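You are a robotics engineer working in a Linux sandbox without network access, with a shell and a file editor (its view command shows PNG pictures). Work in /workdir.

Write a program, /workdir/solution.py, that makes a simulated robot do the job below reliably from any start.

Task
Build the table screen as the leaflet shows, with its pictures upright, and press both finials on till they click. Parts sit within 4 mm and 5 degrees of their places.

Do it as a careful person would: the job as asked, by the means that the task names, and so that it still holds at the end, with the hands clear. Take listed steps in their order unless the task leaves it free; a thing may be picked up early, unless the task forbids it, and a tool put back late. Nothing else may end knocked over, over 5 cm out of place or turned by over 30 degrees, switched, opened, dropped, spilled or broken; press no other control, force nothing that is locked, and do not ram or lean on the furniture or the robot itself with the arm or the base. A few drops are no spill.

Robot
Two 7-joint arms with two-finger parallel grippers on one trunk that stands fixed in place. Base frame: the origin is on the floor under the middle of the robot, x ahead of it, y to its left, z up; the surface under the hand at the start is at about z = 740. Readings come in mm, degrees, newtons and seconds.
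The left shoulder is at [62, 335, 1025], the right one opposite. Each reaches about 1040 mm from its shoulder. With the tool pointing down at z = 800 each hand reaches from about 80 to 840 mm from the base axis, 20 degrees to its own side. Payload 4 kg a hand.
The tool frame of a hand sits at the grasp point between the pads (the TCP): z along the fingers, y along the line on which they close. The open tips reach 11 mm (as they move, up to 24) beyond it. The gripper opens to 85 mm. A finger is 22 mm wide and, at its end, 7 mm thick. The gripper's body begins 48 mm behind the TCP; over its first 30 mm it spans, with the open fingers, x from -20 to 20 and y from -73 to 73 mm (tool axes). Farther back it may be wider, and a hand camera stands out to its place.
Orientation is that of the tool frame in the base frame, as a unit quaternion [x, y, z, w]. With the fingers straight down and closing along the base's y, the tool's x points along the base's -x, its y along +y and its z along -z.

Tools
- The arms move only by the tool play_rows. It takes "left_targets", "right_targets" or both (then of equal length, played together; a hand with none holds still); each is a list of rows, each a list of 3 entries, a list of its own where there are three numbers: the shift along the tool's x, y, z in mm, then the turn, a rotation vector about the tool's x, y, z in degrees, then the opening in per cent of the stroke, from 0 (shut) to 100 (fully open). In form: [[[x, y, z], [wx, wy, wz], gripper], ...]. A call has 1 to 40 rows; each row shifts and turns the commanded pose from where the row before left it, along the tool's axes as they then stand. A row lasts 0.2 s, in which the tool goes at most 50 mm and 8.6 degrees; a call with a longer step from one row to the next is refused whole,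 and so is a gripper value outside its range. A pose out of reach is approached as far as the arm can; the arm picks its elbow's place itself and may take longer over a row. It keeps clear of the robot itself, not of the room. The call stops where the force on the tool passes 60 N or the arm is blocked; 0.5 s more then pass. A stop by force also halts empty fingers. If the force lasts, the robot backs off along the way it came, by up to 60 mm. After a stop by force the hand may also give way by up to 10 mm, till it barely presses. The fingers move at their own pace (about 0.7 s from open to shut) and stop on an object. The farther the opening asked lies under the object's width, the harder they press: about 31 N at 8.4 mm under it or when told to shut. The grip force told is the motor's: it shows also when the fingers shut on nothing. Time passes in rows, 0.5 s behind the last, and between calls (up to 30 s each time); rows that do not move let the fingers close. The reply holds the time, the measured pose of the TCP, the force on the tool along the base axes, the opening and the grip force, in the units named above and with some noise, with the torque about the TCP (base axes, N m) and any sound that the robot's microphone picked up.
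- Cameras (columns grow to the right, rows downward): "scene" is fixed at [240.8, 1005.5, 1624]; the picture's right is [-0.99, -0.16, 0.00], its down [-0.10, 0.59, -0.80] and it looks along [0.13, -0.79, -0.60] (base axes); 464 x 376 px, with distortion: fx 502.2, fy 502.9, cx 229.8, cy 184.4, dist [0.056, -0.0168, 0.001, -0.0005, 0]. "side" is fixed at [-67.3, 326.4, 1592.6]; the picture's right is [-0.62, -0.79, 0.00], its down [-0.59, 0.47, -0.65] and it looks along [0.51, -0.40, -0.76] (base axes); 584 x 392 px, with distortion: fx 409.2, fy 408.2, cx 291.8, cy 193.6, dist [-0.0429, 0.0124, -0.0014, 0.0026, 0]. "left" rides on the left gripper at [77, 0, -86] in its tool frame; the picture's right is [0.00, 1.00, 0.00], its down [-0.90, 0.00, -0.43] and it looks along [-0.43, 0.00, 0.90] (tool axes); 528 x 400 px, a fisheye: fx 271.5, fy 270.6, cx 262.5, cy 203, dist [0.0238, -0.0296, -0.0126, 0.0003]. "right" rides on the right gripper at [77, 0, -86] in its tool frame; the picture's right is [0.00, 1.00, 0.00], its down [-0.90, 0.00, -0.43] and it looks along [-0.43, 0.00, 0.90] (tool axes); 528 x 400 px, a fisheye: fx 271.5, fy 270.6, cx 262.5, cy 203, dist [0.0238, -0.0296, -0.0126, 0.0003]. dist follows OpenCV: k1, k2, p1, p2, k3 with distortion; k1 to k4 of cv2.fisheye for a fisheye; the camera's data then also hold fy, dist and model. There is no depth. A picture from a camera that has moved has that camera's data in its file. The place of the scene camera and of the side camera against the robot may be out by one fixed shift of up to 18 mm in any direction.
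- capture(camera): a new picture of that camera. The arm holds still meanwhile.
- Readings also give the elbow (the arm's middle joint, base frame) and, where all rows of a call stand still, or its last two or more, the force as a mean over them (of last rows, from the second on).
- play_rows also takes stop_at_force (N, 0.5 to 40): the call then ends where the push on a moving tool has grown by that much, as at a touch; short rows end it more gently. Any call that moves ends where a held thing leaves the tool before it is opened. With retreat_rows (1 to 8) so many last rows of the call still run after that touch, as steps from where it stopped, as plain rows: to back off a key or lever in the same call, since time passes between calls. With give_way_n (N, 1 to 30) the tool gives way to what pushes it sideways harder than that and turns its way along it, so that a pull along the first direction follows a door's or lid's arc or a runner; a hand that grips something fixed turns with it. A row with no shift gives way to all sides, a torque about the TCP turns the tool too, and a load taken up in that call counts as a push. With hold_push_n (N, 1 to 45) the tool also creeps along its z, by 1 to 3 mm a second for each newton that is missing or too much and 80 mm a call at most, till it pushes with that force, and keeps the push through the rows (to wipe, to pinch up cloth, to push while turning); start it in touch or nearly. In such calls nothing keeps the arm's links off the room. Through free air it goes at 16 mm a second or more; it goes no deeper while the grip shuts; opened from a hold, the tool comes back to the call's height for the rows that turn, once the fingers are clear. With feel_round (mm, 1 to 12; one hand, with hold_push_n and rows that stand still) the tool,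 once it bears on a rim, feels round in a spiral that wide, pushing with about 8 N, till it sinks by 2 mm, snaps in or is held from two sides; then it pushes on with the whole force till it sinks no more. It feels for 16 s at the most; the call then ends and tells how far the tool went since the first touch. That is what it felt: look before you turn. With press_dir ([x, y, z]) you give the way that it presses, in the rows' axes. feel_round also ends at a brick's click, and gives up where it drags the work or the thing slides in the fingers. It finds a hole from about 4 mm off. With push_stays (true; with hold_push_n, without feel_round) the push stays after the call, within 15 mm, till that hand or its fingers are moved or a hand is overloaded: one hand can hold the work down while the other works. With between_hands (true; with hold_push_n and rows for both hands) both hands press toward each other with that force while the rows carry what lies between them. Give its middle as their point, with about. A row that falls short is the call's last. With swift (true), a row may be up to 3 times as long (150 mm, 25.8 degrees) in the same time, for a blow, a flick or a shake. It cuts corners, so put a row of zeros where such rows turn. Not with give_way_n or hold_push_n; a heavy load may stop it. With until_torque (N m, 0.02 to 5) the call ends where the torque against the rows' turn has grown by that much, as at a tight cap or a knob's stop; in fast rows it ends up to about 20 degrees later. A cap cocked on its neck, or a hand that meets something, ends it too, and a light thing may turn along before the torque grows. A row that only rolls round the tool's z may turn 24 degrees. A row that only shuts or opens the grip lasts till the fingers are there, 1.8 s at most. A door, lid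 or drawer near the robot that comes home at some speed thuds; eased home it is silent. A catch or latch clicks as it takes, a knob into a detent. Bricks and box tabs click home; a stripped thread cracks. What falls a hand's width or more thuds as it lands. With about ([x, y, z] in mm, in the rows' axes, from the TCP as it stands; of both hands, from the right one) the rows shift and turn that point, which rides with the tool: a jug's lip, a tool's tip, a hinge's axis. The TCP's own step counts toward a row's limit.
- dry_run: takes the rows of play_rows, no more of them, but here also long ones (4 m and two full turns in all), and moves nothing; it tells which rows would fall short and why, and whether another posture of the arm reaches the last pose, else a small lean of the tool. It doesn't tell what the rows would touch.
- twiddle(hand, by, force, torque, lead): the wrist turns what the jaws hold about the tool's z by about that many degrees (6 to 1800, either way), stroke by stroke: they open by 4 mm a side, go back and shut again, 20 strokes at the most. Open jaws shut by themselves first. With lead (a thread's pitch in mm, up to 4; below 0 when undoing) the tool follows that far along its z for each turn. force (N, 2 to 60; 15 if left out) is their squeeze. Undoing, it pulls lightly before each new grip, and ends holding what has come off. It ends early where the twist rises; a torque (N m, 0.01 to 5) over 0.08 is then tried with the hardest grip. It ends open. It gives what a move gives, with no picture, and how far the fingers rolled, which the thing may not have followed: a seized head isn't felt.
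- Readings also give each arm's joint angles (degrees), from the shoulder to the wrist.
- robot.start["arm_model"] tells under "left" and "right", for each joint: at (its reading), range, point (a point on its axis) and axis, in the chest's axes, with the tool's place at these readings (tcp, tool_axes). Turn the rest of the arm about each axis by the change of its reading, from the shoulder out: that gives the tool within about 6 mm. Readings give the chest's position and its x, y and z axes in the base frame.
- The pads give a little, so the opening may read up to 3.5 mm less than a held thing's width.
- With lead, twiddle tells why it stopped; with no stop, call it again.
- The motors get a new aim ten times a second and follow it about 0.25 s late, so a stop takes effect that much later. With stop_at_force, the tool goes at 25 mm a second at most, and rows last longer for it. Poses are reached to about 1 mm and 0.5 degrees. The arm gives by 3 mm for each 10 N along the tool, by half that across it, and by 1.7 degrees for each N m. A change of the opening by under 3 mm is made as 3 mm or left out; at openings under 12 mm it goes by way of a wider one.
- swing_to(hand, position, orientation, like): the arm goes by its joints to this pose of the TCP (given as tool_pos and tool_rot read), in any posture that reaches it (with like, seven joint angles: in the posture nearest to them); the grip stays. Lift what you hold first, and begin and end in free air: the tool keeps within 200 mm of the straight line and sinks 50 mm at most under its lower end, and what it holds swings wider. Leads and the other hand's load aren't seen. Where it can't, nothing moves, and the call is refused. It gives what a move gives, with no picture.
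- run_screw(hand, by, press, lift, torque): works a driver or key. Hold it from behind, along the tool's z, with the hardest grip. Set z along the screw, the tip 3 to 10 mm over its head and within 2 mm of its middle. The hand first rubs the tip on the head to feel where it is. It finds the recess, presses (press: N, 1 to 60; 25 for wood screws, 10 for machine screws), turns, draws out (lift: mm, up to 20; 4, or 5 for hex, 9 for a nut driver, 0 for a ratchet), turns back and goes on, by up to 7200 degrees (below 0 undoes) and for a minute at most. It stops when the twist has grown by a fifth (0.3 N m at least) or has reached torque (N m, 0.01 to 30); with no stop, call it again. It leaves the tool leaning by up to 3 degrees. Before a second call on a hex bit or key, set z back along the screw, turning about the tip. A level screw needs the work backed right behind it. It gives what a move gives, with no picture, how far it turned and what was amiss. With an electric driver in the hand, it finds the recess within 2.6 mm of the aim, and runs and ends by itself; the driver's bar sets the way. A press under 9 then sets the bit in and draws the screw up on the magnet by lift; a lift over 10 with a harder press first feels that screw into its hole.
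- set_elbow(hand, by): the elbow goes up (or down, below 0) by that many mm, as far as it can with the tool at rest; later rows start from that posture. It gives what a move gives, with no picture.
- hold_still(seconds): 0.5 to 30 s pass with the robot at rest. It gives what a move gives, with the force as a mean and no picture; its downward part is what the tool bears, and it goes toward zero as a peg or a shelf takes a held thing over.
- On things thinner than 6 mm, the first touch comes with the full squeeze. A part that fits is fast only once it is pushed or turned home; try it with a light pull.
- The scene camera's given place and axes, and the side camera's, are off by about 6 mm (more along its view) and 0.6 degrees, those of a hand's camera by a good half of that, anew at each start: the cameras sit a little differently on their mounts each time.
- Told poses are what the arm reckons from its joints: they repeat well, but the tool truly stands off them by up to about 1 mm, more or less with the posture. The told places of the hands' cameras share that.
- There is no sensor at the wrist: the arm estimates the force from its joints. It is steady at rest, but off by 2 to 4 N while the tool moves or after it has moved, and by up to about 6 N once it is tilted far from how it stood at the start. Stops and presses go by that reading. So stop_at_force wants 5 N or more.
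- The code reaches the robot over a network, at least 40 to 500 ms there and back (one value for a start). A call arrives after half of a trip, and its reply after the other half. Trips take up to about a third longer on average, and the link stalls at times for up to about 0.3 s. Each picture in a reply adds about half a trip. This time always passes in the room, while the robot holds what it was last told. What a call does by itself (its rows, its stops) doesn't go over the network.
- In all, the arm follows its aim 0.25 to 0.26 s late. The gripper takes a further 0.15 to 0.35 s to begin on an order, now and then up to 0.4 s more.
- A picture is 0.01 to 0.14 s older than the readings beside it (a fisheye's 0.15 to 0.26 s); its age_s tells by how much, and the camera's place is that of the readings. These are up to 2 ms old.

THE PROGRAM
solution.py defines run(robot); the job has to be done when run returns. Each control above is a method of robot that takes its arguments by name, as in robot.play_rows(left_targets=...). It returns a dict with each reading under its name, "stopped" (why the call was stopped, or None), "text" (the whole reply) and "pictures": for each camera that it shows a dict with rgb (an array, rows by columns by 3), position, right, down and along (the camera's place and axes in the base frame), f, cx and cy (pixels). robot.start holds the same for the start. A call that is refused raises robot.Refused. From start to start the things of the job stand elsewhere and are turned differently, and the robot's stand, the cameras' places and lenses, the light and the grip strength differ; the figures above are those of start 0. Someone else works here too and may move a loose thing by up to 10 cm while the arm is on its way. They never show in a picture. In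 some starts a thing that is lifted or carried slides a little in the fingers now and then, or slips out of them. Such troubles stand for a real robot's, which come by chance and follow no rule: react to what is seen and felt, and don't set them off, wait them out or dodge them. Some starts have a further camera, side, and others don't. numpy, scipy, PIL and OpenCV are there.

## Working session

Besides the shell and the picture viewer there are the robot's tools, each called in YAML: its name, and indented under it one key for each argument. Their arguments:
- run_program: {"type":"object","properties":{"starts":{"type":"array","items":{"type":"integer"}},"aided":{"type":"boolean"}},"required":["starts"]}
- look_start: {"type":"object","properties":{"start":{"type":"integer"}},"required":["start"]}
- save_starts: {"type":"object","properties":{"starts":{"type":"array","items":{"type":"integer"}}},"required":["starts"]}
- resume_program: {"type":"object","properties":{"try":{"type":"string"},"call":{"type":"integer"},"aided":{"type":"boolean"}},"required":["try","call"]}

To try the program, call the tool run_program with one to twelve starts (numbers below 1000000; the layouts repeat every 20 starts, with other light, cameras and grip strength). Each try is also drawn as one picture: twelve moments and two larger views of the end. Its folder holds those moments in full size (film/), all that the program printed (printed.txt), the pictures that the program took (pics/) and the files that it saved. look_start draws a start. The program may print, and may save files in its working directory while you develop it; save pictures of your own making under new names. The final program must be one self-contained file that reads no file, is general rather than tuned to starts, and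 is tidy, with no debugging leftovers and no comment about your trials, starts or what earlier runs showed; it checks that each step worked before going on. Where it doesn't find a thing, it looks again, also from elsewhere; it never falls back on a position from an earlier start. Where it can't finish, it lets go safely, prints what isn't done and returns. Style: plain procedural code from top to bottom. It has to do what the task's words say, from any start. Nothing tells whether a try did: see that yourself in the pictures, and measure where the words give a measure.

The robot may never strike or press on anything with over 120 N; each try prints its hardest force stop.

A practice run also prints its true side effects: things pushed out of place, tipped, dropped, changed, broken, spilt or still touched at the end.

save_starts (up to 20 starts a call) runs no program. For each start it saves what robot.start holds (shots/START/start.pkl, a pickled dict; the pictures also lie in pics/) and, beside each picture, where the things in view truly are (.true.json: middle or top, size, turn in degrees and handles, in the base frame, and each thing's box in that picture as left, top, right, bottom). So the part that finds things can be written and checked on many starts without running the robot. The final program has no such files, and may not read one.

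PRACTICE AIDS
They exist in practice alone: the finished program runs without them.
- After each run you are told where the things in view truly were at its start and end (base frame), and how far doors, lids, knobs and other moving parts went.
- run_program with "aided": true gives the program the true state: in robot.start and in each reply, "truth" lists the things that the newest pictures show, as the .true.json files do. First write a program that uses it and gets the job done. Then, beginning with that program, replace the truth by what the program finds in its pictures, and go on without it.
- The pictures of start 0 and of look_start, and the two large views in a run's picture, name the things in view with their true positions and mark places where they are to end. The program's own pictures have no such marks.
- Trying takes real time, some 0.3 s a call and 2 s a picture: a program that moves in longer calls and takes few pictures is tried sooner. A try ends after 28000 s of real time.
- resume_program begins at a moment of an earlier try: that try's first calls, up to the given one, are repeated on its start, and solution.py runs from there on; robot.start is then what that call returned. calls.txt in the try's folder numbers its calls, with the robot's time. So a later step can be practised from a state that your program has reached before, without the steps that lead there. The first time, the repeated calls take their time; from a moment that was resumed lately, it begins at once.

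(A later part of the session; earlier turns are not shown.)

resume_program:
  try: "020_start32"
  call: 525
  aided: true

```text
start 32: the program ran to its end; ended at 1173 s after 41 calls; force stops 0; side effects: sc crest is still touched; picture: runs/022_start32/film.png
truly, at the start (base frame, mm): screen base middle [454.0, 5.0, 756.0], turned -30.0 degrees; carved brace middle [527.0, -227.0, 789.0], turned -90.0 degrees; carved brace middle [527.0, -289.0, 789.0], turned -90.0 degrees; carved brace middle [527.0, -351.0, 789.0], turned -90.0 degrees; carved brace middle [527.0, -413.0, 789.0], turned -90.0 degrees; grooved post middle [615.0, -270.0, 851.0], turned -180.0 degrees; grooved post middle [615.0, -370.0, 851.0], turned -180.0 degrees; narrow panel middle [571.0, 288.0, 769.0], turned -91.0 degrees; middle rail middle [511.0, 289.0, 756.0], turned -91.0 degrees; plum blossom panel middle [641.0, 287.0, 801.0], turned -91.0 degrees; top rail middle [382.0, 231.0, 751.0], turned 97.0 degrees; brass finial middle [444.0, -208.0, 758.0], turned 165.0 degrees; brass finial middle [411.0, -426.0, 749.0], turned 118.0 degrees; post board middle [545.0, -320.0, 755.0], turned -90.0 degrees; panel board middle [546.0, 288.0, 751.0], turned -91.0 degrees
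truly, at the end (base frame, mm): screen base middle [455.0, 6.0, 756.0], turned -31.0 degrees; carved brace middle [369.0, 19.0, 798.0], turned 150.0 degrees; carved brace middle [403.0, 76.0, 798.0], turned -30.0 degrees; carved brace middle [506.0, -63.0, 798.0], turned 149.0 degrees; carved brace middle [541.0, -6.0, 798.0], turned -31.0 degrees; grooved post middle [386.0, 47.0, 854.0], turned -31.0 degrees; grooved post middle [523.0, -35.0, 854.0], turned 149.0 degrees; narrow panel middle [455.0, 6.0, 793.0], turned -31.0 degrees; middle rail middle [455.0, 7.0, 820.0], turned -31.0 degrees; plum blossom panel middle [455.0, 6.0, 879.0], turned 149.0 degrees; top rail middle [893.0, -184.0, 1387.0], turned -72.0 degrees; brass finial middle [443.0, -212.0, 758.0], turned -101.0 degrees; brass finial middle [411.0, -426.0, 749.0], turned 118.0 degrees; panel board middle [546.0, 288.0, 751.0], turned -91.0 degrees
4.  45.  23.  46.  87. -56. -43.] [ 786.  106. 1272.] [ 45.  88. -17.] [ 24.  45.  23.  46.  87. -56. -43.] 22.0
ok  [  24.   45.   23.   46.   87.  -56. -107.] [ 786.  106. 1272.] [ 45.  88. -17.] [  24.   45.   22.   46.   88.  -55. -107.] 22.0
ok  [  24.   45.   23.   46.   87.    0. -107.] [ 953. -124. 1333.] [99. 13.  2.] [  22.   45.   18.   46.   88.    2. -105.] 22.0
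ok  [  24.   45.   23.   46.   87.  -56. -107.] [ 786.  106. 1272.] [ 45.  88. -17.] [  24.   45.   22.   46.   88.  -56. -107.] 22.0
ok  [  24.   45.   23.   46.   87.   40. -107.] [ 906. -326. 1376.] [ 84. -52.  16.] [  24.   45.   23.   46.   86.   40. -106.] 22.0
ok  [  24.   45.   23.   46.   87.  -56. -107.] [ 786.  106. 1272.] [ 45.  88. -17.] [  24.   45.   22.   46.   88.  -55. -107.] 22.0
ok  [  24.   45.   23.   46.   40.  -56. -107.] [ 786.   69. 1473.] [45. 75. 48.] [  23.   45.   21.   46.   41.  -56. -106.] 22.0
ok  [  24.   45.   23.   46.   87.  -56. -107.] [ 786.  106. 1272.] [ 45.  88. -17.] [  24.   45.   24.   46.   87.  -56. -107.] 22.0
ok  [  24.   60.   23.   46.   87.  -10. -107.] [ 983.  -54. 1075.] [ 92.  28. -27.] [  24.   60.   23.   46.   86.  -10. -106.] 22.0
ok  [  24.   45.   23.   46.   87.  -56. -107.] [ 786.  106. 1272.] [ 45.  88. -17.] [  24.   45.   22.   46.   88.  -55. -107.] 22.0
ok  [  24.   44.   23.   48.   84.  -51. -101.] [ 804.   88. 1295.] [ 53.  84. -12.] [  23.   44.   22.   47.   85.  -51. -100.] 22.0
ok  [ 24.  42.  23.  49.  81. -47. -94.] [ 821.   67. 1317.] [60. 80. -7.] [ 23.  42.  22.  49.  82. -46. -94.] 22.0
ok  [ 24.  41.  24.  51.  78. -42. -88.] [ 836.   42. 1337.] [67. 74. -2.] [ 23.  41.  22.  51.  79. -42. -88.] 22.0
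ok  [ 24.  39.  24.  52.  75. -38. -81.] [ 849.   15. 1355.] [74. 68.  1.] [ 23.  39.  22.  52.  76. -37. -82.] 22.0
ok  [ 24.  38.  24.  54.  72. -33. -75.] [ 861.  -14. 1369.] [80. 60.  4.] [ 23.  38.  23.  54.  72. -33. -75.] 22.0
ok  [ 23.  37.  24.  56.  68. -28. -69.] [ 870.  -46. 1381.] [85. 53.  7.] [ 24.  36.  24.  56.  68. -28. -68.] 22.0
ok  [ 23.  35.  24.  57.  65. -24. -62.] [ 877.  -78. 1390.] [89. 44.  8.] [ 24.  35.  26.  57.  66. -24. -63.] 22.0
ok  [ 23.  34.  25.  59.  62. -19. -56.] [ 881. -112. 1395.] [93. 36.  8.] [ 22.  34.  23.  59.  62. -19. -55.] 22.0
ok  [ 23.  32.  25.  60.  59. -15. -49.] [ 883. -147. 1397.] [96. 27.  7.] [ 22.  32.  23.  60.  60. -14. -49.] 22.0
ok  [ 23.  31.  25.  62.  56. -10. -43.] [ 882. -181. 1396.] [98. 18.  5.] [ 23.  31.  24.  62.  55.  -9. -42.] 22.0
```

```bash
cd /workdir; head -24 runs/022_start32/printed.txt; python3 - <<'EOF'
import pickle
lg=pickle.load(open('/workdir/runs/020_start32/log.pkl','rb'))
for i in (518,525,526,527): print(lg[i][1])
EOF
```

```text
ok  [  24.   44.   23.   48.   84.  -51. -101.] [ 804.   88. 1295.] [ 53.  84. -12.] [  24.   44.   23.   48.   84.  -51. -100.] 22.0
ok  [  24.   45.   23.   46.   87.  -56. -107.] [ 786.  106. 1272.] [ 45.  88. -17.] [  24.   45.   23.   46.   87.  -56. -107.] 22.0
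ok  [ 24.  42.  24.  50.  79. -44. -91.] [ 829.   55. 1328.] [64. 77. -4.] [ 24.  41.  23.  50.  79. -44. -91.] 22.0
ok  [  24.   45.   23.   46.   87.  -56. -107.] [ 786.  106. 1272.] [ 45.  88. -17.] [  24.   45.   23.   46.   87.  -56. -107.] 22.0
ok  [ 24.  38.  24.  54.  72. -33. -75.] [ 861.  -14. 1369.] [80. 60.  4.] [ 24.  38.  24.  54.  71. -33. -74.] 22.0
ok  [  24.   45.   23.   46.   87.  -56. -107.] [ 786.  106. 1272.] [ 45.  88. -17.] [  23.   45.   21.   46.   88.  -55. -107.] 22.0
ok  [ 23.  34.  24.  58.  64. -22. -59.] [ 880.  -95. 1393.] [91. 40.  8.] [ 25.  35.  27.  58.  64. -22. -61.] 22.0
ok  [  24.   45.   23.   46.   87.  -56. -107.] [ 786.  106. 1272.] [ 45.  88. -17.] [  24.   45.   23.   46.   87.  -56. -107.] 22.0
REF [ 23.  31.  25.  62.  56. -10. -43.] [ 882. -181. 1396.] [98. 18.  5.] True
ok  [  23.   45.   23.   46.   87.  -56. -107.] [ 793.   93. 1272.] [ 47.  87. -17.] [  23.   45.   23.   45.   87.  -56. -107.] 22.0
ok  [  24.   45.   23.   46.   87.  -56. -107.] [ 786.  106. 1272.] [ 45.  88. -17.] [  24.   45.   23.   46.   87.  -56. -107.] 22.0
ok  [  24.   31.   23.   46.   87.  -56. -107.] [ 708.   71. 1468.] [47. 88.  2.] [  24.   31.   23.   46.   87.  -56. -108.] 22.0
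ok  [  24.   45.   23.   46.   87.  -56. -107.] [ 786.  106. 1272.] [ 45.  88. -17.] [  24.   45.   22.   46.   88.  -56. -107.] 22.0
ok  [  24.   45.   25.   46.   87.  -56. -107.] [ 794.   93. 1269.] [ 47.  86. -19.] [  23.   45.   23.   46.   89.  -55. -107.] 22.0
ok  [  24.   45.   23.   46.   87.  -56. -107.] [ 786.  106. 1272.] [ 45.  88. -17.] [  24.   45.   22.   46.   88.  -55. -106.] 22.0
ok  [  24.   45.   23.   62.   87.  -56. -107.] [ 779.   67. 1142.] [ 45.  83. -32.] [  23.   45.   21.   62.   88.  -55. -107.] 22.0
ok  [  24.   45.   23.   46.   87.  -56. -107.] [ 786.  106. 1272.] [ 45.  88. -17.] [  23.   45.   21.   46.   89.  -55. -107.] 22.0
ok  [  24.   45.   23.   46.   56.  -56. -107.] [ 783.  100. 1409.] [44. 86. 27.] [  23.   45.   19.   46.   58.  -55. -106.] 22.0
ok  [  24.   45.   23.   46.   87.  -56. -107.] [ 786.  106. 1272.] [ 45.  88. -17.] [  24.   45.   24.   46.   87.  -56. -107.] 22.0
ok  [  24.   45.   23.   46.   87.  -10. -107.] [ 942.  -73. 1321.] [95. 30. -2.] [  24.   45.   23.   46.   89.  -10. -109.] 22.0
ok  [  24.   45.   23.   46.   87.  -56. -107.] [ 786.  106. 1272.] [ 45.  88. -17.] [  23.   45.   20.   46.   89.  -55. -107.] 22.0
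ok  [ 24.  45.  23.  46.  87. -56. -43.] [ 786.  106. 1272.] [ 45.  88. -17.] [ 24.  45.  23.  46.  87. -56. -43.] 22.0
ok  [  24.   45.   23.   46.   87.  -56. -107.] [ 786.  106. 1272.] [ 45.  88. -17.] [  24.   45.   22.   46.   88.  -55. -107.] 22.0
ok  [  24.   45.   23.   46.   87.    0. -107.] [ 953. -124. 1333.] [99. 13.  2.] [  22.   45.   18.   46.   88.    2. -105.] 22.0
{'hand': 'right', 'position': [857.2030459386108, 117.50560948135764, 1374.732268822855], 'like': [33.449564005347966, 44.22388187629224, 12.25, 42.61851222244863, 57.625090887189444, -4.427532541800339, -121.51626557843717], 'orientation': [0.655130317179549, -0.1497917255542074, 0.5490689897393384, -0.4968802179342008]}
{'hand': 'right', 'position': [781.2073655973877, 109.97801647711523, 1276.8102688524011], 'like': [25.205047780745815, 45.03404197875621, 25.450000000000003, 45.66992966750099, 85.43404945502922, -56.79887103066935, -107.3067417970093], 'orientation': [0.6789090477270469, 0.35233991520695196, 0.5233491085972823, -0.375559315683611]}
{'hand': 'right', 'position': [880.9721847886497, -178.34066496163942, 1398.4115992243871], 'like': [23.310095561491625, 31.16808395751242, 25.3, 61.53985933500197, 56.46809891005846, -9.997742061338712, -43.01348359401861], 'orientation': [0.6506268305622789, 0.2184679805692052, 0.720329441716211, 0.1004089847339811]}
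{'hand': 'right', 'position': [841.3141400027525, -355.97027003857636, 1324.5058301217769], 'like': [10.44259263251324, 24.185951993105295, 11.5, 69.37165951513343, 43.448326830920436, 13.837985623308345, -11.660468761604662], 'orientation': [0.7568537866591643, 0.18237053918413387, 0.5717795741073781, 0.2588077485141391]}
```

```bash
cd /workdir && head -3 runs/020_start32/notes.txt | cut -c1-600; cat tools/why.py; cat tools/t10.py
```

```text
[27 t71] survey [('base', 0), ('leaflet', 0.85), ('post boa', 0.86), ('panel bo', 0.86), ('post', 0.82), ('post', 0.88), ('plum pan', 0.86), ('narrow p', 0.85), ('brace', 0.87), ('brace', 0.85), ('brace', 0.88), ('brace', 0.9), ('top rail', 0.73), ('middle r', 0.73), ('finial', 0.74), ('finial', 0.67)]
[31 t102] close r brace [0.28 0.19] 0.8 d [ 0.2 -0.2  0.  -0.  -0.  -0.2] E[0.9 0.7 0.7] y0.1 t0.0/0 
[35 t110] grip r brace 9.9 cost 0.0
import sys; sys.path.insert(0,'tools')
from dbg import *
m=module(); R=Run(m,sys.argv[1]); call=int(sys.argv[2])
sn=[x for x in R.S if x[1]>=call][0]; print(sn[0],sn[1]); R.restore(sn)
for it in m.of_kind(sys.argv[3] if len(sys.argv)>3 else 'finial'):
    if 'seat' in it: continue
    if it['kind']=='finial': it["pose"]=m.frame(it["pose"][:3,3],it["pose"][:3,2],np.cross(m.UP,it["pose"][:3,2]))
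    others=m.things_about(it)
    print(m.middle_of(it), it['pose'][:3,2], [(o['kind'],round(m.distance_between(o,it),1),m.carry(m.inverse(o['pose']),m.middle_of(it)),it['pose'][:3,2]@o['pose'][:3,:3]) for o in others if m.distance_between(o,it)<30 and o['kind']!='table'])
    t=time.time(); P=m.pinches(it); print(len(P),time.time()-t)
    for h,g,op in m.open_grasps(it,P)[:4]:
        pose=m.grasp_pose(it,g); print(h,round(g['cost'],1),round(g['width'],1),op,round(m.clearance(m.hand_at(pose,op),others),1),'closing',pose[:3,1]@it['pose'][:3,:3],'tip',m.carry(m.inverse(it['pose'])@pose,m.tip_reach(g['width'])*m.Z))
    try: c=m.choose_grasp(it,m.SEATS[len(m.seated())][1]); print('choice',c[0],c[1]['cost'],c[1]['rough'],time.time()-t)
    except m.Trouble as e: print(e)
import sys; sys.path.insert(0,'tools')
from dbg import *
m=module(); spy(m); ims=[]
for arg in sys.argv[1:]:
    run,call=arg.split(':'); R=Run(m,run)
    sn=[x for x in R.S if x[0] in('measure_in_hand','check_seat') and x[1]<=int(call)][-1]
    a=R.restore(sn); item=a[1]; V=m.look(R,a[0],m.OTHER[a[0]]); m.set_base(m.the_base()['pose']); w=V[1]; p0=w['pose']; b0=m.the_base()['pose']
    sh=m.fit_frame(V,((9,6,4),(3,2)))
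    print(np.array(sh),'watcher',m.step_between(p0,w['pose']),'base',m.step_between(b0,m.the_base()['pose']))
    ims+=[draw(m,v,[item,m.the_base()]+m.seated(),m.scene+[w['gripper'] for w in V],2,crop=True,gain=float(os.environ.get("G",1))) for v in V]
pack(ims)
```

```bash
cd /workdir && cat tools/dbg.py; cat tools/evals.py
```

```text
import sys,glob,pickle,types,time,os
import numpy as np
from PIL import Image,ImageDraw
np.set_printoptions(precision=2,suppress=True,linewidth=200)
def source():
    return ''.join(open(f).read() for f in sorted(glob.glob('/workdir/src/[a-z]_*.py')))
def module():
    m=types.ModuleType('sol'); open('/tmp/sol_src.py','w').write(source()); exec(compile(source(),'/tmp/sol_src.py','exec'),m.__dict__); return m
def draw(m,view,items,others,scale=2,crop=None,margin=25,gain=1.0):
    im=Image.fromarray(np.clip(view['rgb']*gain,0,255).astype(np.uint8)); im=im.resize((im.width*scale,im.height*scale),Image.BICUBIC); d=ImageDraw.Draw(im); allp=[]
    for it in items:
        e=m.outline(view,it,others)
        if not len(e['points']): continue
        T=m.inverse(view['pose'])@it['pose']; q,n,f,off=m.find_edges(view,e,T,2); p=m.to_pixels(view,m.carry(T,e['points'])); allp.append(p)
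        for a,ok,o in zip((p+.5)*scale,f,off):
            c=(0,255,0) if ok and abs(o)<.8 else (255,255,0) if ok else (255,0,255); d.rectangle([a[0]-.5,a[1]-.5,a[0]+.5,a[1]+.5],fill=c)
    if crop is True and allp:
        p=np.vstack(allp); crop=(max(0,p[:,0].min()-margin),max(0,p[:,1].min()-margin),min(528,p[:,0].max()+margin),min(400,p[:,1].max()+margin))
    if crop and crop is not True: im=im.crop([int(c*scale) for c in crop])
    return im.rotate(180)
def pack(ims,out='/workdir/v/a.png',width=1800):
    x=y=h=0; pos=[]
    for im in ims:
        if x+im.width>width and x: x=0;y+=h+2;h=0
        pos.append((x,y)); x+=im.width+2; h=max(h,im.height)
    W=Image.new('RGB',(max(p[0]+i.width for p,i in zip(pos,ims)),y+h))
    for p,im in zip(pos,ims): W.paste(im,p)
    W.save(out)
def oldview(m,f,width=85.1):
    r=pickle.load(open(f,'rb')); h=list(r['pictures'])[0]; T=m.shift(*r['pose'][0]); T[:3,:3]=r['pose'][1]
    if 'read' in r: width=r['read'][h+'_gripper_width']
    v=m.make_view(r['pictures'][h],h,T,width); v['r']=r; return v
def rundir(s,lo=8,hi=10):
    return sorted(d for d in glob.glob(f'/workdir/runs/*_start{s}') if lo<=int(os.path.basename(d)[:3])<=hi)[-1]
def load_run(m,d):
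    """views (with 'truth','call') of a recorded run"""
    L=pickle.load(open(d+'/log.pkl','rb')); st=L[0][2]; m.set_up_arms(st); V=[]
    files=sorted(f for f in glob.glob(d+'/pics/*.png') if not os.path.basename(f).startswith('000')); k=0
    first=[]
    for h in m.HANDS:
        a=m.arms[h]; v=m.make_view(st['pictures'][h],h,a['pose'],a['width']); v['reading']=a['pose']; v['call']=0; first.append(v)
    for i,(n,kw,o) in enumerate(L[1:],1):
        if not isinstance(o,dict): continue
        if n=='capture':
            h=kw['camera']; p=dict(o['pictures'][h]); p['rgb']=np.array(Image.open(files[k]).convert('RGB')); k+=1
            if h not in m.HANDS: continue
            a=m.arms[h]; v=m.make_view(p,h,a['pose'],a['width']); v['reading']=a['pose']; v['truth']=o.get('truth'); v['call']=i; V.append(v)
        elif 'left_tool_pos' in o: m.take_readings(o)
    return L,first,V
import copy,json
NAME={'base':'screen base','brace':'carved brace','post':'grooved post','plum panel':'plum blossom panel','finial':'brass finial','leaflet':'screen leaflet'}
class Run:
    """replays measure / look_closely snapshots offline"""
    def __init__(s,m,d):
        s.m=m; s.d='/workdir/runs/'+d; s.L=pickle.load(open(s.d+'/log.pkl','rb')); s.S=pickle.load(open(s.d+'/snaps.pkl','rb'))
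        s.Refused=RuntimeError
        caps=[i for i,e in enumerate(s.L) if e[0]=='capture' and isinstance(e[2],dict)]
        s.files={}
        fs=sorted(f for f in glob.glob(s.d+'/pics/*.png') if not os.path.basename(f).startswith('000'))
        for i in caps:
            f=f"{s.d}/pics/{i:03d}_{s.L[i][1]['camera']}.png"
            s.files[i]=f
        if not all(os.path.exists(f) for f in s.files.values()): s.files=dict(zip(caps,fs))
    def restore(s,snap):
        m=s.m; st=copy.deepcopy(snap[3]); m.scene[:]=[dict(i,shape=m.SHAPES[i['kind']]) for i in st[0]]
        for h,a in st[1].items(): m.arms[h]=dict(a,held=None if a['held'] is None else m.scene[a['held']])
        s.i=snap[1]
        return [m.scene[a[1]] if isinstance(a,tuple) and a[:1]==('item',) and a[1] is not None else a for a in snap[2]]
    def hold_still(s,**k):
        s.i+=1; assert s.L[s.i][0]=='hold_still',s.L[s.i][0]; s.truth=s.L[s.i][2].get('truth') or []; return s.L[s.i][2]
    def capture(s,camera):
        s.i+=1; n,k,o=s.L[s.i]; assert n=='capture' and k['camera']==camera
        p=dict(o['pictures'][camera]); p['rgb']=np.array(Image.open(s.files[s.i]).convert('RGB')); s.truth=s.truth+(o.get('truth') or [])
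        return dict(o,pictures={camera:p})
    def snaps(s,name,call=None): return [x for x in s.S if x[0]==name and (call is None or x[1]<call<=x[1]+3)]
    def true(s,it):
        c=[t for t in s.truth if t['name']==NAME.get(it['kind'],it['kind'])]
        p=s.m.middle_of(it); return min(c,key=lambda t:np.linalg.norm(p-t['centre'])) if c else None
def spy(m):
    if not hasattr(m,'_look'):
        m._look=m.look
        def look(*a): m.VIEWS=m._look(*a); return m.VIEWS
        m.look=look
import sys; sys.path.insert(0,'/workdir/tools')
from dbg import *
from multiprocessing import Pool
def one(run):
    m=module(); spy(m); R=Run(m,run); out=[]; bo=m.best_of; got={}
    def best_of(v,it,g,f): got['s']=bo(v,it,g,f); got['d']=m.step_between(g[0],it['pose']); return got['s']
    m.best_of=best_of
    for sn in R.snaps('check_seat'):
        a=R.restore(sn); got.clear()
        try: m.check_seat(R,*a); r=''
        except m.Trouble as e: r=str(e)
        t=R.true(a[1])
        out.append((run,sn[1],a[1]['kind'],got.get('s',0),got.get('d',np.zeros(6)),r,t and (t['tilt'],t['foot_top_z'])))
    return out
if __name__=='__main__':
    O=sum(Pool(2).map(one,sys.argv[1:]),[])
    for k in dict.fromkeys(o[2] for o in O):
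        X=[o for o in O if o[2]==k and not o[5]]; print(k.ljust(13),len(X),'share',np.sort([o[3] for o in X])[:4],'max',np.abs([o[4] for o in X]).max(0))
    for o in O:
        if o[5]: print(*o)
```

```bash
cd /workdir && cat > tools/evalr.py <<'EOF'
"""replays surveys offline: usage evalr.py RUN[:k] ...  (k-th survey, default all)"""
import sys; sys.path.insert(0,'/workdir/tools')
from dbg import *
from multiprocessing import Pool
def views_between(m,R,a,b):
    V=[]; truth=[]
    for i in range(a+1,b+1):
        n,k,o=R.L[i]
        if n=='hold_still':
            R.i=i-1; V+=m.look(R,R.L[i+1][1]['camera']); truth=truth+R.truth
    return V,truth
def one(arg):
    run,*ks=arg.split(':'); m=module(); R=Run(m,run); out=[]
    S=[(x,(R.S+[(0,len(R.L)-1)])[j+1][1]) for j,x in enumerate(R.S) if x[0]=='survey']
    for k,(sn,end) in enumerate(S):
        if ks and str(k) not in ks: continue
        if k>2 and not ks: break
        R.restore(sn)
        for a in m.arms.values(): a.setdefault('offset',None)
        if m.holder(): continue
        if k==0:
            m.set_up_arms(R.L[0][2])
            for h in m.HANDS: m.learn_table_looks(m.make_view(R.L[0][2]['pictures'][h],h,m.where(h),m.arms[h]['width']))
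        V,truth=views_between(m,R,sn[1],end); V=V[:8]
        if os.environ.get('SET'): exec(os.environ['SET'],m.__dict__)
        t=time.time()
        try: m.recognise(V)
        except m.Trouble as e: out.append(f'{run} {k} TROUBLE {e}'); continue
        R.truth=truth; s=f'{run} s{k} {time.time()-t:.0f}s'
        for it in m.scene[3:]:
            if 'seat' in it: continue
            tr=R.true(it); e=np.linalg.norm(m.middle_of(it)-tr['centre']) if tr else -1
            if e>(8 if it['kind']!='leaflet' else 25) or it.get('share',1)<0.5 or (tr and it['kind']!='finial' and abs(np.degrees(np.arccos(min(1,abs(it['pose'][2,2]))))-min(tr['tilt'],180-tr['tilt']))>12): s+=f" | {it['kind']} err {e:.0f} sh {it.get('share',0):.2f}"
        for kind in dict(m.SEATS):
            d=sum(p==kind for p,_ in m.SEATS)-len(m.of_kind(kind))
            if d: s+=f' | MISSING {d} {kind}'
        out.append(s)
    return out
if __name__=='__main__':
    for o in Pool(2).imap(one,sys.argv[1:]):
        for l in o: print(l,flush=True)
EOF
export OMP_NUM_THREADS=1 OPENBLAS_NUM_THREADS=1; python3 tools/evalr.py 020_start32 020_start29:1 020_start31:1
```

```text
020_start32 s0 25s | middle rail err 297 sh 0.73
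020_start32 s1 9s
020_start29 s1 12s | MISSING 1 narrow panel
020_start31 s1 9s | MISSING 1 narrow panel
```

```bash
cd /workdir && python3 - <<'EOF'
exec(open('/workdir/tools/ed.py').read())
sub(D,'''            slots += [(part, item["pose"] @ slot) for part, slot in riders]
''','''            slots += [(part, item["pose"] @ slot) for part, slot in RACKS.get(kind, ())]
''')
sub(D,'''for other in scene if other["kind"] in RESTS):''','''for other in scene if other["kind"] in ("base", *RESTS)):''')
EOF
export OMP_NUM_THREADS=1 OPENBLAS_NUM_THREADS=1; cat > /tmp/set1.py <<'EOF'
_bm=best_match
def best_match(kind,views,guesses,riders=()):
    if kind=='middle rail':
        for g in guesses:
            r=_bm(kind,views,[g]); print('   guess',carry(g,SHAPES[kind]['middle']).round(),round(heading(g[:3,0])),r and (round(r['share'],2),middle_of(r).round()))
    return _bm(kind,views,guesses,riders)
EOF
SET="$(cat /tmp/set1.py)" python3 tools/evalr.py 020_start32:0;  python3 tools/evalr.py 020_start29:1 020_start31:1
```

```text
020_start32 s0 26s
020_start29 s1 8s
020_start31 s1 7s
```

```bash
cd /workdir && export OMP_NUM_THREADS=1 OPENBLAS_NUM_THREADS=1; python3 - <<'EOF'
exec(open('/workdir/tools/ed.py').read())
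cut(C,"def swing(robot","def swing_is_clear",'''def strays(hand, first, second):
    """Whether the tool would leave the straight line too far on a swing between these joint angles."""
    points = np.array([forward(hand, joints)[0][:3, 3] for joints in joint_path(first, second)])
    straight = np.linspace(points[0], points[-1], 20)
    aside = np.linalg.norm(points[:, None] - straight, axis=2).min(1).max()
    return aside > 150 or points[:, 2].min() < straight[:, 2].min() - 30


def swing(robot, hand, first, second, goal):
    """Goes by the joints; in halves if the tool would stray or the robot refuses so wide a swing."""
    arm, target = arms[hand], shift(*arms[hand]["bias"]) @ goal
    try:
        reply = not strays(hand, first, second) and robot.swing_to(
            hand=hand, position=target[:3, 3].tolist(), like=second.tolist(),
            orientation=Rotation.from_matrix(target[:3, :3]).as_quat().tolist())
    except robot.Refused:
        if abs(second - first).max() < 40:
            raise
        reply = None
    if not reply:
        halfway = (first + second) / 2
        swing(robot, hand, first, halfway, forward(hand, halfway)[0])
        swing(robot, hand, halfway, second, goal)
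        return
    arm["aim"] = target
    after_move(hand, reply)
    if gap(arm["pose"], target)[0] > 8:
        raise Trouble(f"the {hand} arm's swing ended early: {reply['stopped']}")


''')
EOF
time python3 tools/evalr.py $(cd runs; ls -d 017_* 018_* 020_*)
```

```text
017_start1 s0 26s
017_start1 s1 17s
017_start1 s2 16s | panel board err 1 sh 0.38 | finial err 3 sh 0.49
017_start12 s0 28s
017_start12 s1 9s | panel board err 1 sh 0.43
017_start19 s0 34s | middle rail err 1 sh 0.69
017_start19 s1 12s
017_start19 s2 9s | panel board err 1 sh 0.40
017_start4 s0 28s
017_start4 s1 9s
017_start4 s2 8s
017_start5 s0 26s
017_start5 s1 8s
017_start5 s2 14s
017_start6 s0 25s
017_start6 s1 10s | panel board err 1 sh 0.40
017_start6 s2 11s | panel board err 1 sh 0.41
018_start1 s0 29s | finial err 1 sh 0.47
018_start1 s1 16s
018_start10 s0 30s | finial err 3 sh 0.47
018_start13 s0 26s
018_start13 s1 9s
018_start17 s0 27s | finial err 3 sh 0.49
018_start3 s0 29s
018_start3 s1 16s
018_start4 s0 30s
018_start5 s0 28s
018_start6 s0 29s
020_start20 s0 42s
020_start22 s0 41s
020_start27 s0 30s
020_start28 s0 31s
020_start29 s0 32s
020_start29 s1 10s
020_start29 s2 10s
020_start31 s0 31s
020_start31 s1 8s
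020_start31 s2 8s | middle rail err 2 sh 0.75
020_start32 s0 27s
020_start32 s1 10s
020_start34 s0 27s
020_start35 s0 27s
020_start36 s0 30s
020_start38 s0 29s
020_start39 s0 28s
real	8m20.537s
user	13m21.219s
sys	0m6.560s
```

```bash
cd /workdir && cat tools/slides.py | head -30; grep -H "left the tool" runs/*/notes.txt | cut -c1-120; grep -H "slid in" runs/0[12]*/notes.txt | cut -c1-120 | awk -F: '{print $1}' | sort | uniq -c
```

```text
import sys,pickle,numpy as np
from scipy.spatial.transform import Rotation as R
np.set_printoptions(precision=1,suppress=True,linewidth=220)
for d in sys.argv[1:]:
    L=pickle.load(open(d+'/log.pkl','rb'))
    print('==',d)
    last={}
    for i,(n,k,o) in enumerate(L):
        if not isinstance(o,dict) or n=='capture' or not o.get('truth'): continue
        for h in('left','right'):
            if o[h+'_grip_force']<10: last.pop(h,None); continue
            p=np.array(o[h+'_tool_pos']); r=R.from_quat(o[h+'_tool_rot']).as_matrix()
            T=[t for t in o['truth'] if t['name'] not in('screen base','screen leaflet','post board','panel board')]
            if h in last: T=[t for t in T if t['name']==last[h][0]]
            if not T: continue
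            t=min(T,key=lambda t:np.linalg.norm(r.T@(np.array(t['centre'])-p)-last[h][1]) if h in last else np.linalg.norm((np.array(t['centre'])-p)*[1,1,.2]))
            loc=r.T@(np.array(t['centre'])-p)
            if h in last and np.linalg.norm(loc-last[h][1])>2.5: print(i,n[:5],h[0],t['name'],last[h][1],'->',loc,'tilt',last[h][2],t['tilt'],'grip',o[h+'_grip_force'],'w',o[h+'_gripper_width'],'stop' if o.get('stopped') else '')
            last[h]=(t['name'],loc,t['tilt'])
runs/011_start3/notes.txt:[345 t646] stop: stopped in row 5 (left hand): the held thing left the tool; the commanded pos
runs/012_start1/notes.txt:[331 t656] stop: stopped in row 5 (left hand): the held thing left the tool; the commanded pos
runs/017_start1/notes.txt:[316 t608] stop: stopped in row 6 (left hand): the held thing left the tool; the commanded pos
runs/017_start19/notes.txt:[341 t654] stop: stopped (left hand): the held thing left the tool; the commanded pose is now
runs/018_start1/notes.txt:[217 t413] stop: stopped in row 8 (right hand): the held thing left the tool; the commanded po
runs/020_start29/notes.txt:[287 t668] stop: stopped in row 8 (left hand): the held thing left the tool; the commanded po
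runs/020_start31/notes.txt:[260 t478] stop: stopped in row 10 (left hand): the held thing left the tool; the commanded p
      4 runs/012_start0/notes.txt
      6 runs/012_start1/notes.txt
      4 runs/012_start17/notes.txt
      6 runs/012_start8/notes.txt
     10 runs/017_start1/notes.txt
      2 runs/017_start6/notes.txt
      2 runs/018_start10/notes.txt
      2 runs/018_start3/notes.txt
      2 runs/018_start5/notes.txt
      6 runs/018_start6/notes.txt
      2 runs/020_start20/notes.txt
      4 runs/020_start27/notes.txt
      4 runs/020_start29/notes.txt
```

```bash
cd /workdir && for r in 011_start3:345 012_start1:331 017_start1:316 017_start19:341 018_start1:217; do d=${r%:*}; c=${r#*:}; echo == $d; grep "grip " runs/$d/notes.txt | awk -v c=$c '{n=substr($1,2)+0; if(n<=c) l=$0} END{print l}'; python3 tools/calls.py runs/$d $((c-2)) $c 170; done; python3 tools/slides.py runs/020_start29 runs/020_start31 runs/020_start27 runs/020_start20 runs/018_start6 runs/017_start1 | cut -c1-200
```

```text
== 011_start3

343 play_ l 639.5 9r [  1.7   0.  -40. ] [-0. -0.  0.] g0 {'stop_at_force': 20} -> [362.4 299.2 814.9] F [-0.9 -1.  -0.6] w 22.7 20.0 q [  8  24   0 132   5  24 -78] 
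344 swing r 643.6 [-22.3  11.8   0.   83.2  -0.   85.  102.3] -> [ 428.3 -480.  1099.9] F [ 0.1  1.  -0.9] w 85.3 0.1 q [-21  12   1  84   0  85 103] 
345 play_ l 645.7 7r [   8.6    0.1 -199.8] [-0. -0.  0.] g0  -> [361.9 299.5 945.4] F [-0.4 -0.6  1. ] w 0.0 17.3 q [  8   6   0 120   3  52 -76] ['heard: thud', 'stopped in row 5 (left hand): the held thing left the tool; the commanded pose is now the measured one']
== 012_start1
[330 t655] grip l top rail 22.0 cost 2.0
329 play_ l 653.3 7r [-0.  0. 20.] [-0.  0. -0.] g45 {'stop_at_force': 8} -> [320.5 287.2 777.9] F [ 1.6 -0.3  1.9] w 38.0 0.1 q [  22   30    6  138   16   16 -127] 
330 play_ l 654.8 1r [0 0 0] [0 0 0] g0  -> [320.6 287.1 777.9] F [ 2.  -0.4  1.6] w 22.0 33.9 q [  22   30    6  138   15   16 -127] 
331 play_ l 656.1 9r [  5.6   0.  -39.6] [-0.  0. -0.] g0 {'stop_at_force': 20} -> [320.2 287.7 795.7] F [ 1.   0.4 -1. ] w 10.0 34.0 q [  22   26    5  137   14   21 -126] ['stopped in row 5 (left hand): the held thing left the tool; the commanded pose is now the measured one']
== 017_start1
[315 t607] grip l middle rail 16.8 cost 2.0
314 play_ l 605.2 7r [ 0.  0. 20.] [0. 0. 0.] g38 {'stop_at_force': 8} -> [397.  375.7 777.8] F [ 1.  -0.4  2.8] w 32.8 0.1 q [-17  34  -3 124 -13  26 123] 
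315 play_ l 606.6 1r [0 0 0] [0 0 0] g0  -> [397.1 375.7 776.7] F [1.2 0.  2.7] w 16.8 33.5 q [-17  34  -3 124 -13  26 123] 
316 play_ l 608.4 12r [  7.7  -0.1 -54.5] [0. 0. 0.] g0 {'stop_at_force': 20} -> [397.6 375.6 802.7] F [0.5 1.5 0.2] w 0.0 26.7 q [-17  30  -3 123 -12  30 121] ['stopped in row 6 (left hand): the held thing left the tool; the commanded pose is now the measured one']
== 017_start19
[338 t647] grip l plum panel 5.6 cost 0.0
339 play_ l 649.7 11r [  0.   0. -55.] [0. 0. 0.] g0 {'stop_at_force': 20} -> [590.6 278.2 904.3] F [-0.2 -2.  -3.6] w 5.6 24.6 q [  6  37   1  80   0  62 -98] 
340 play_ l 652.1 8r [   0.    0. -210.] [0. 0. 0.] g0  -> [ 590.6  277.9 1113.9] F [-0.3 -0.7 -3.1] w 5.6 24.7 q [  7  32   2  51  -1  98 -97] 
341 swing l 653.8 [53.3 34.4  0.  46.  -0.  99.5  6.1] -> [ 588.6  255.6 1114.6] F [-0.4 -1.9  0.5] w 0.0 19.3 q [  7  32  -2  50   1  98 -94] ['heard: thud', 'stopped (left hand): the held thing left the tool; the commanded pose is now the measured one']
== 018_start1
[216 t411] grip r post 20.0 cost 0.0
215 play_ r 409.4 7r [ 0.  0. 20.] [0. 0. 0.] g42 {'stop_at_force': 8} -> [ 484.6 -344.6  925.8] F [-2.7 -2.   1.5] w 36.0 0.0 q [ -1  23   2 101  -1  56 -91] 
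216 play_ r 410.6 1r [0 0 0] [0 0 0] g0  -> [ 484.4 -344.6  925.9] F [-2.3 -2.   1.6] w 20.0 33.4 q [ -1  23   2 101  -1  56 -91] 
217 play_ r 412.6 11r [  0.   0. -55.] [0. 0. 0.] g0 {'stop_at_force': 20} -> [ 484.6 -344.4  964.2] F [-0.5 -2.5 -1.4] w 6.8 33.7 q [  0  20   2  98  -1  62 -91] ['stopped in row 8 (right hand): the held thing left the tool; the commanded pose is now the measured one']
== runs/020_start29
37 play_ r carved brace [10.9  0.  22.9] -> [ 9.7 -0.3 32.2] tilt 0 6 grip 24.6 w 10.1 
127 play_ r carved brace [-10.4   0.5  25. ] -> [-9.6 -0.2 33.3] tilt 0 3 grip 25.0 w 10.1 
287 play_ l narrow panel [-1.1 -0.8 28.5] -> [-7.   0.3 64.4] tilt 0 6 grip 19.2 w 0.0 stop
288 swing l narrow panel [-7.   0.3 64.4] -> [102.  -59.8 331.5] tilt 6 6 grip 18.4 w 0.0 
== runs/020_start31
66 play_ r carved brace [-9.4  0.4 23. ] -> [-10.3   0.1  30.1] tilt 0 2 grip 31.4 w 9.9 
260 play_ l narrow panel [-0.6 -0.1 28.6] -> [-6.4 -0.5 69.9] tilt 0 0 grip 22.6 w 0.0 stop
261 swing l narrow panel [-6.4 -0.5 69.9] -> [161.5 -57.4 331.1] tilt 0 0 grip 22.7 w 0.0 
== runs/020_start27
341 play_ r middle rail [-41.5   0.1  37.4] -> [-44.3   0.3  30.3] tilt 0 8 grip 36.1 w 16.7 
574 play_ r brass finial [-3.1 -0.4 22.5] -> [ 1.   0.1 19.4] tilt 5 1 grip 36.2 w 17.6 
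== runs/020_start20
== runs/018_start6
530 play_ r brass finial [-3.9 -0.4 18.4] -> [-0.8 -0.1 17.9] tilt 2 2 grip 24.7 w 17.7 
534 play_ r brass finial [-0.8 -0.  17.9] -> [ 2.2 -0.1 18.2] tilt 2 0 grip 24.7 w 17.7 
615 play_ r brass finial [-2.6  0.4 18.9] -> [ 2.7  0.5 17.5] tilt 1 0 grip 24.5 w 17.7 
== runs/017_start1
146 play_ r carved brace [11.2  0.6 23.4] -> [12.2  1.  46.8] tilt 0 2 grip 33.0 w 10.0 
316 play_ l middle rail [-0.2 -0.2 20.9] -> [-3.9  0.3 46.6] tilt 0 0 grip 26.7 w 0.0 stop
317 swing l middle rail [-3.9  0.3 46.6] -> [100.4  53.  344.5] tilt 0 0 grip 27.5 w 0.0 
403 swing l plum blossom panel [-0.1 -0.  48.7] -> [ 0.5  0.2 53.6] tilt 0 0 grip 32.0 w 5.6 
616 play_ l plum blossom panel [-33.2  -0.6  48.8] -> [-31.1  -0.2  51.5] tilt 0 4 grip 32.5 w 5.6 
626 play_ l plum blossom panel [-31.3   0.1  51.3] -> [-33.9  -0.1  48.2] tilt 1 6 grip 32.3 w 5.6 stop
652 play_ l plum blossom panel [-34.2   0.3  47.6] -> [-33.   -0.2  51. ] tilt 6 3 grip 32.4 w 5.6 
```

```bash
cd /workdir && cat > tools/drop.py <<'EOF'


# ---- practice only: lets parts fall on purpose
import random as _rnd
_DROP = {'brace': 0.2, 'post': 0.4, 'narrow panel': 0.6, 'middle rail': 0.5, 'plum panel': 0.0, 'top rail': 0.5, 'finial': 0.35}
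_plan = {}
def _planned():
    n = len(seated())
    if n not in _plan:
        g = _rnd.Random(repr((_R.start['left_tool_pos'], _R.start['right_tool_pos'], float(np.asarray(_R.start['pictures']['left']['rgb']).sum()), n)))
        _plan[n] = g.choice(['lift', 'lift', 0, 0, 0.3, 0.5, 0.7, 1]) if g.random() < _DROP[SEATS[n][0]] else None
    return _plan[n]
def _let_fall(robot, hand):
    _say('DROP', arms[hand]['held']['kind'], _planned(), where(hand)[:3, 3].round()); print('DROP', arms[hand]['held']['kind'], _planned())
    _plan[len(seated())] = None
    robot.play_rows(**{hand + '_targets': [[[0, 0, 0], [0, 0, 0], (arms[hand]['width'] + 8) / 0.85]]})
    robot.hold_still(seconds=0.6)
    set_opening(robot, hand, 0)
_swing0, _pick0 = swing, pick_up
def swing(robot, hand, first, second, goal):
    if arms[hand]['held'] and len(seated()) < len(SEATS) and _planned() not in (None, 'lift'):
        f = _planned(); j = first + f * (second - first)
        if f: _swing0(robot, hand, first, j, forward(hand, j)[0])
        _let_fall(robot, hand)
    _swing0(robot, hand, first, second, goal)
def pick_up(robot, item, choose):
    hand, grasp = _pick0(robot, item, choose)
    if _planned() == 'lift': go(robot, hand, shift(z=-18) @ aimed(hand), 5); _let_fall(robot, hand)
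    return hand, grasp
EOF
rm -rf /tmp/src_023; cp -r src /tmp/src_023; tools/build.sh tools/drop.py; FIRST=1 tools/mockall.sh 12 17 3 9 | cut -c1-150
```

```text
1980 solution.py
17 ok cpu 29 sim 789 calls 293 swings 58 bra:r0/2 bra:r0/1 bra:r0/3 bra:r0/1 pos:r0/2 pos:r0/2 nar:l8/3 mid:l8/3 plu:l0/1 HAND_OVERTrue top:r0/2 fin:r
12 ok cpu 35 sim 842 calls 322 swings 70 bra:r0/2 bra:r8/2 bra:r0/2 bra:r0/4 pos:r0/2 pos:r0/2 nar:l8/3 mid:l8/5 plu:l0/1 HAND_OVERTrue top:r0/3 fin:r
3 ok cpu 21 sim 712 calls 273 swings 57 bra:r0/2 bra:r0/2 bra:r0/3 bra:r0/3 pos:r0/2 pos:r0/3 nar:l8/3 mid:l8/1 plu:l0/2 top:l0/1 fin:r90/4 fin:r75/3
9 ok cpu 37 sim 777 calls 286 swings 60 bra:r0/2 bra:r0/1 bra:r0/2 bra:r0/1 pos:r0/3 pos:r0/2 nar:l8/3 mid:l8/3 plu:l0/3 top:l0/4 fin:r90/4 fin:r90/3
```

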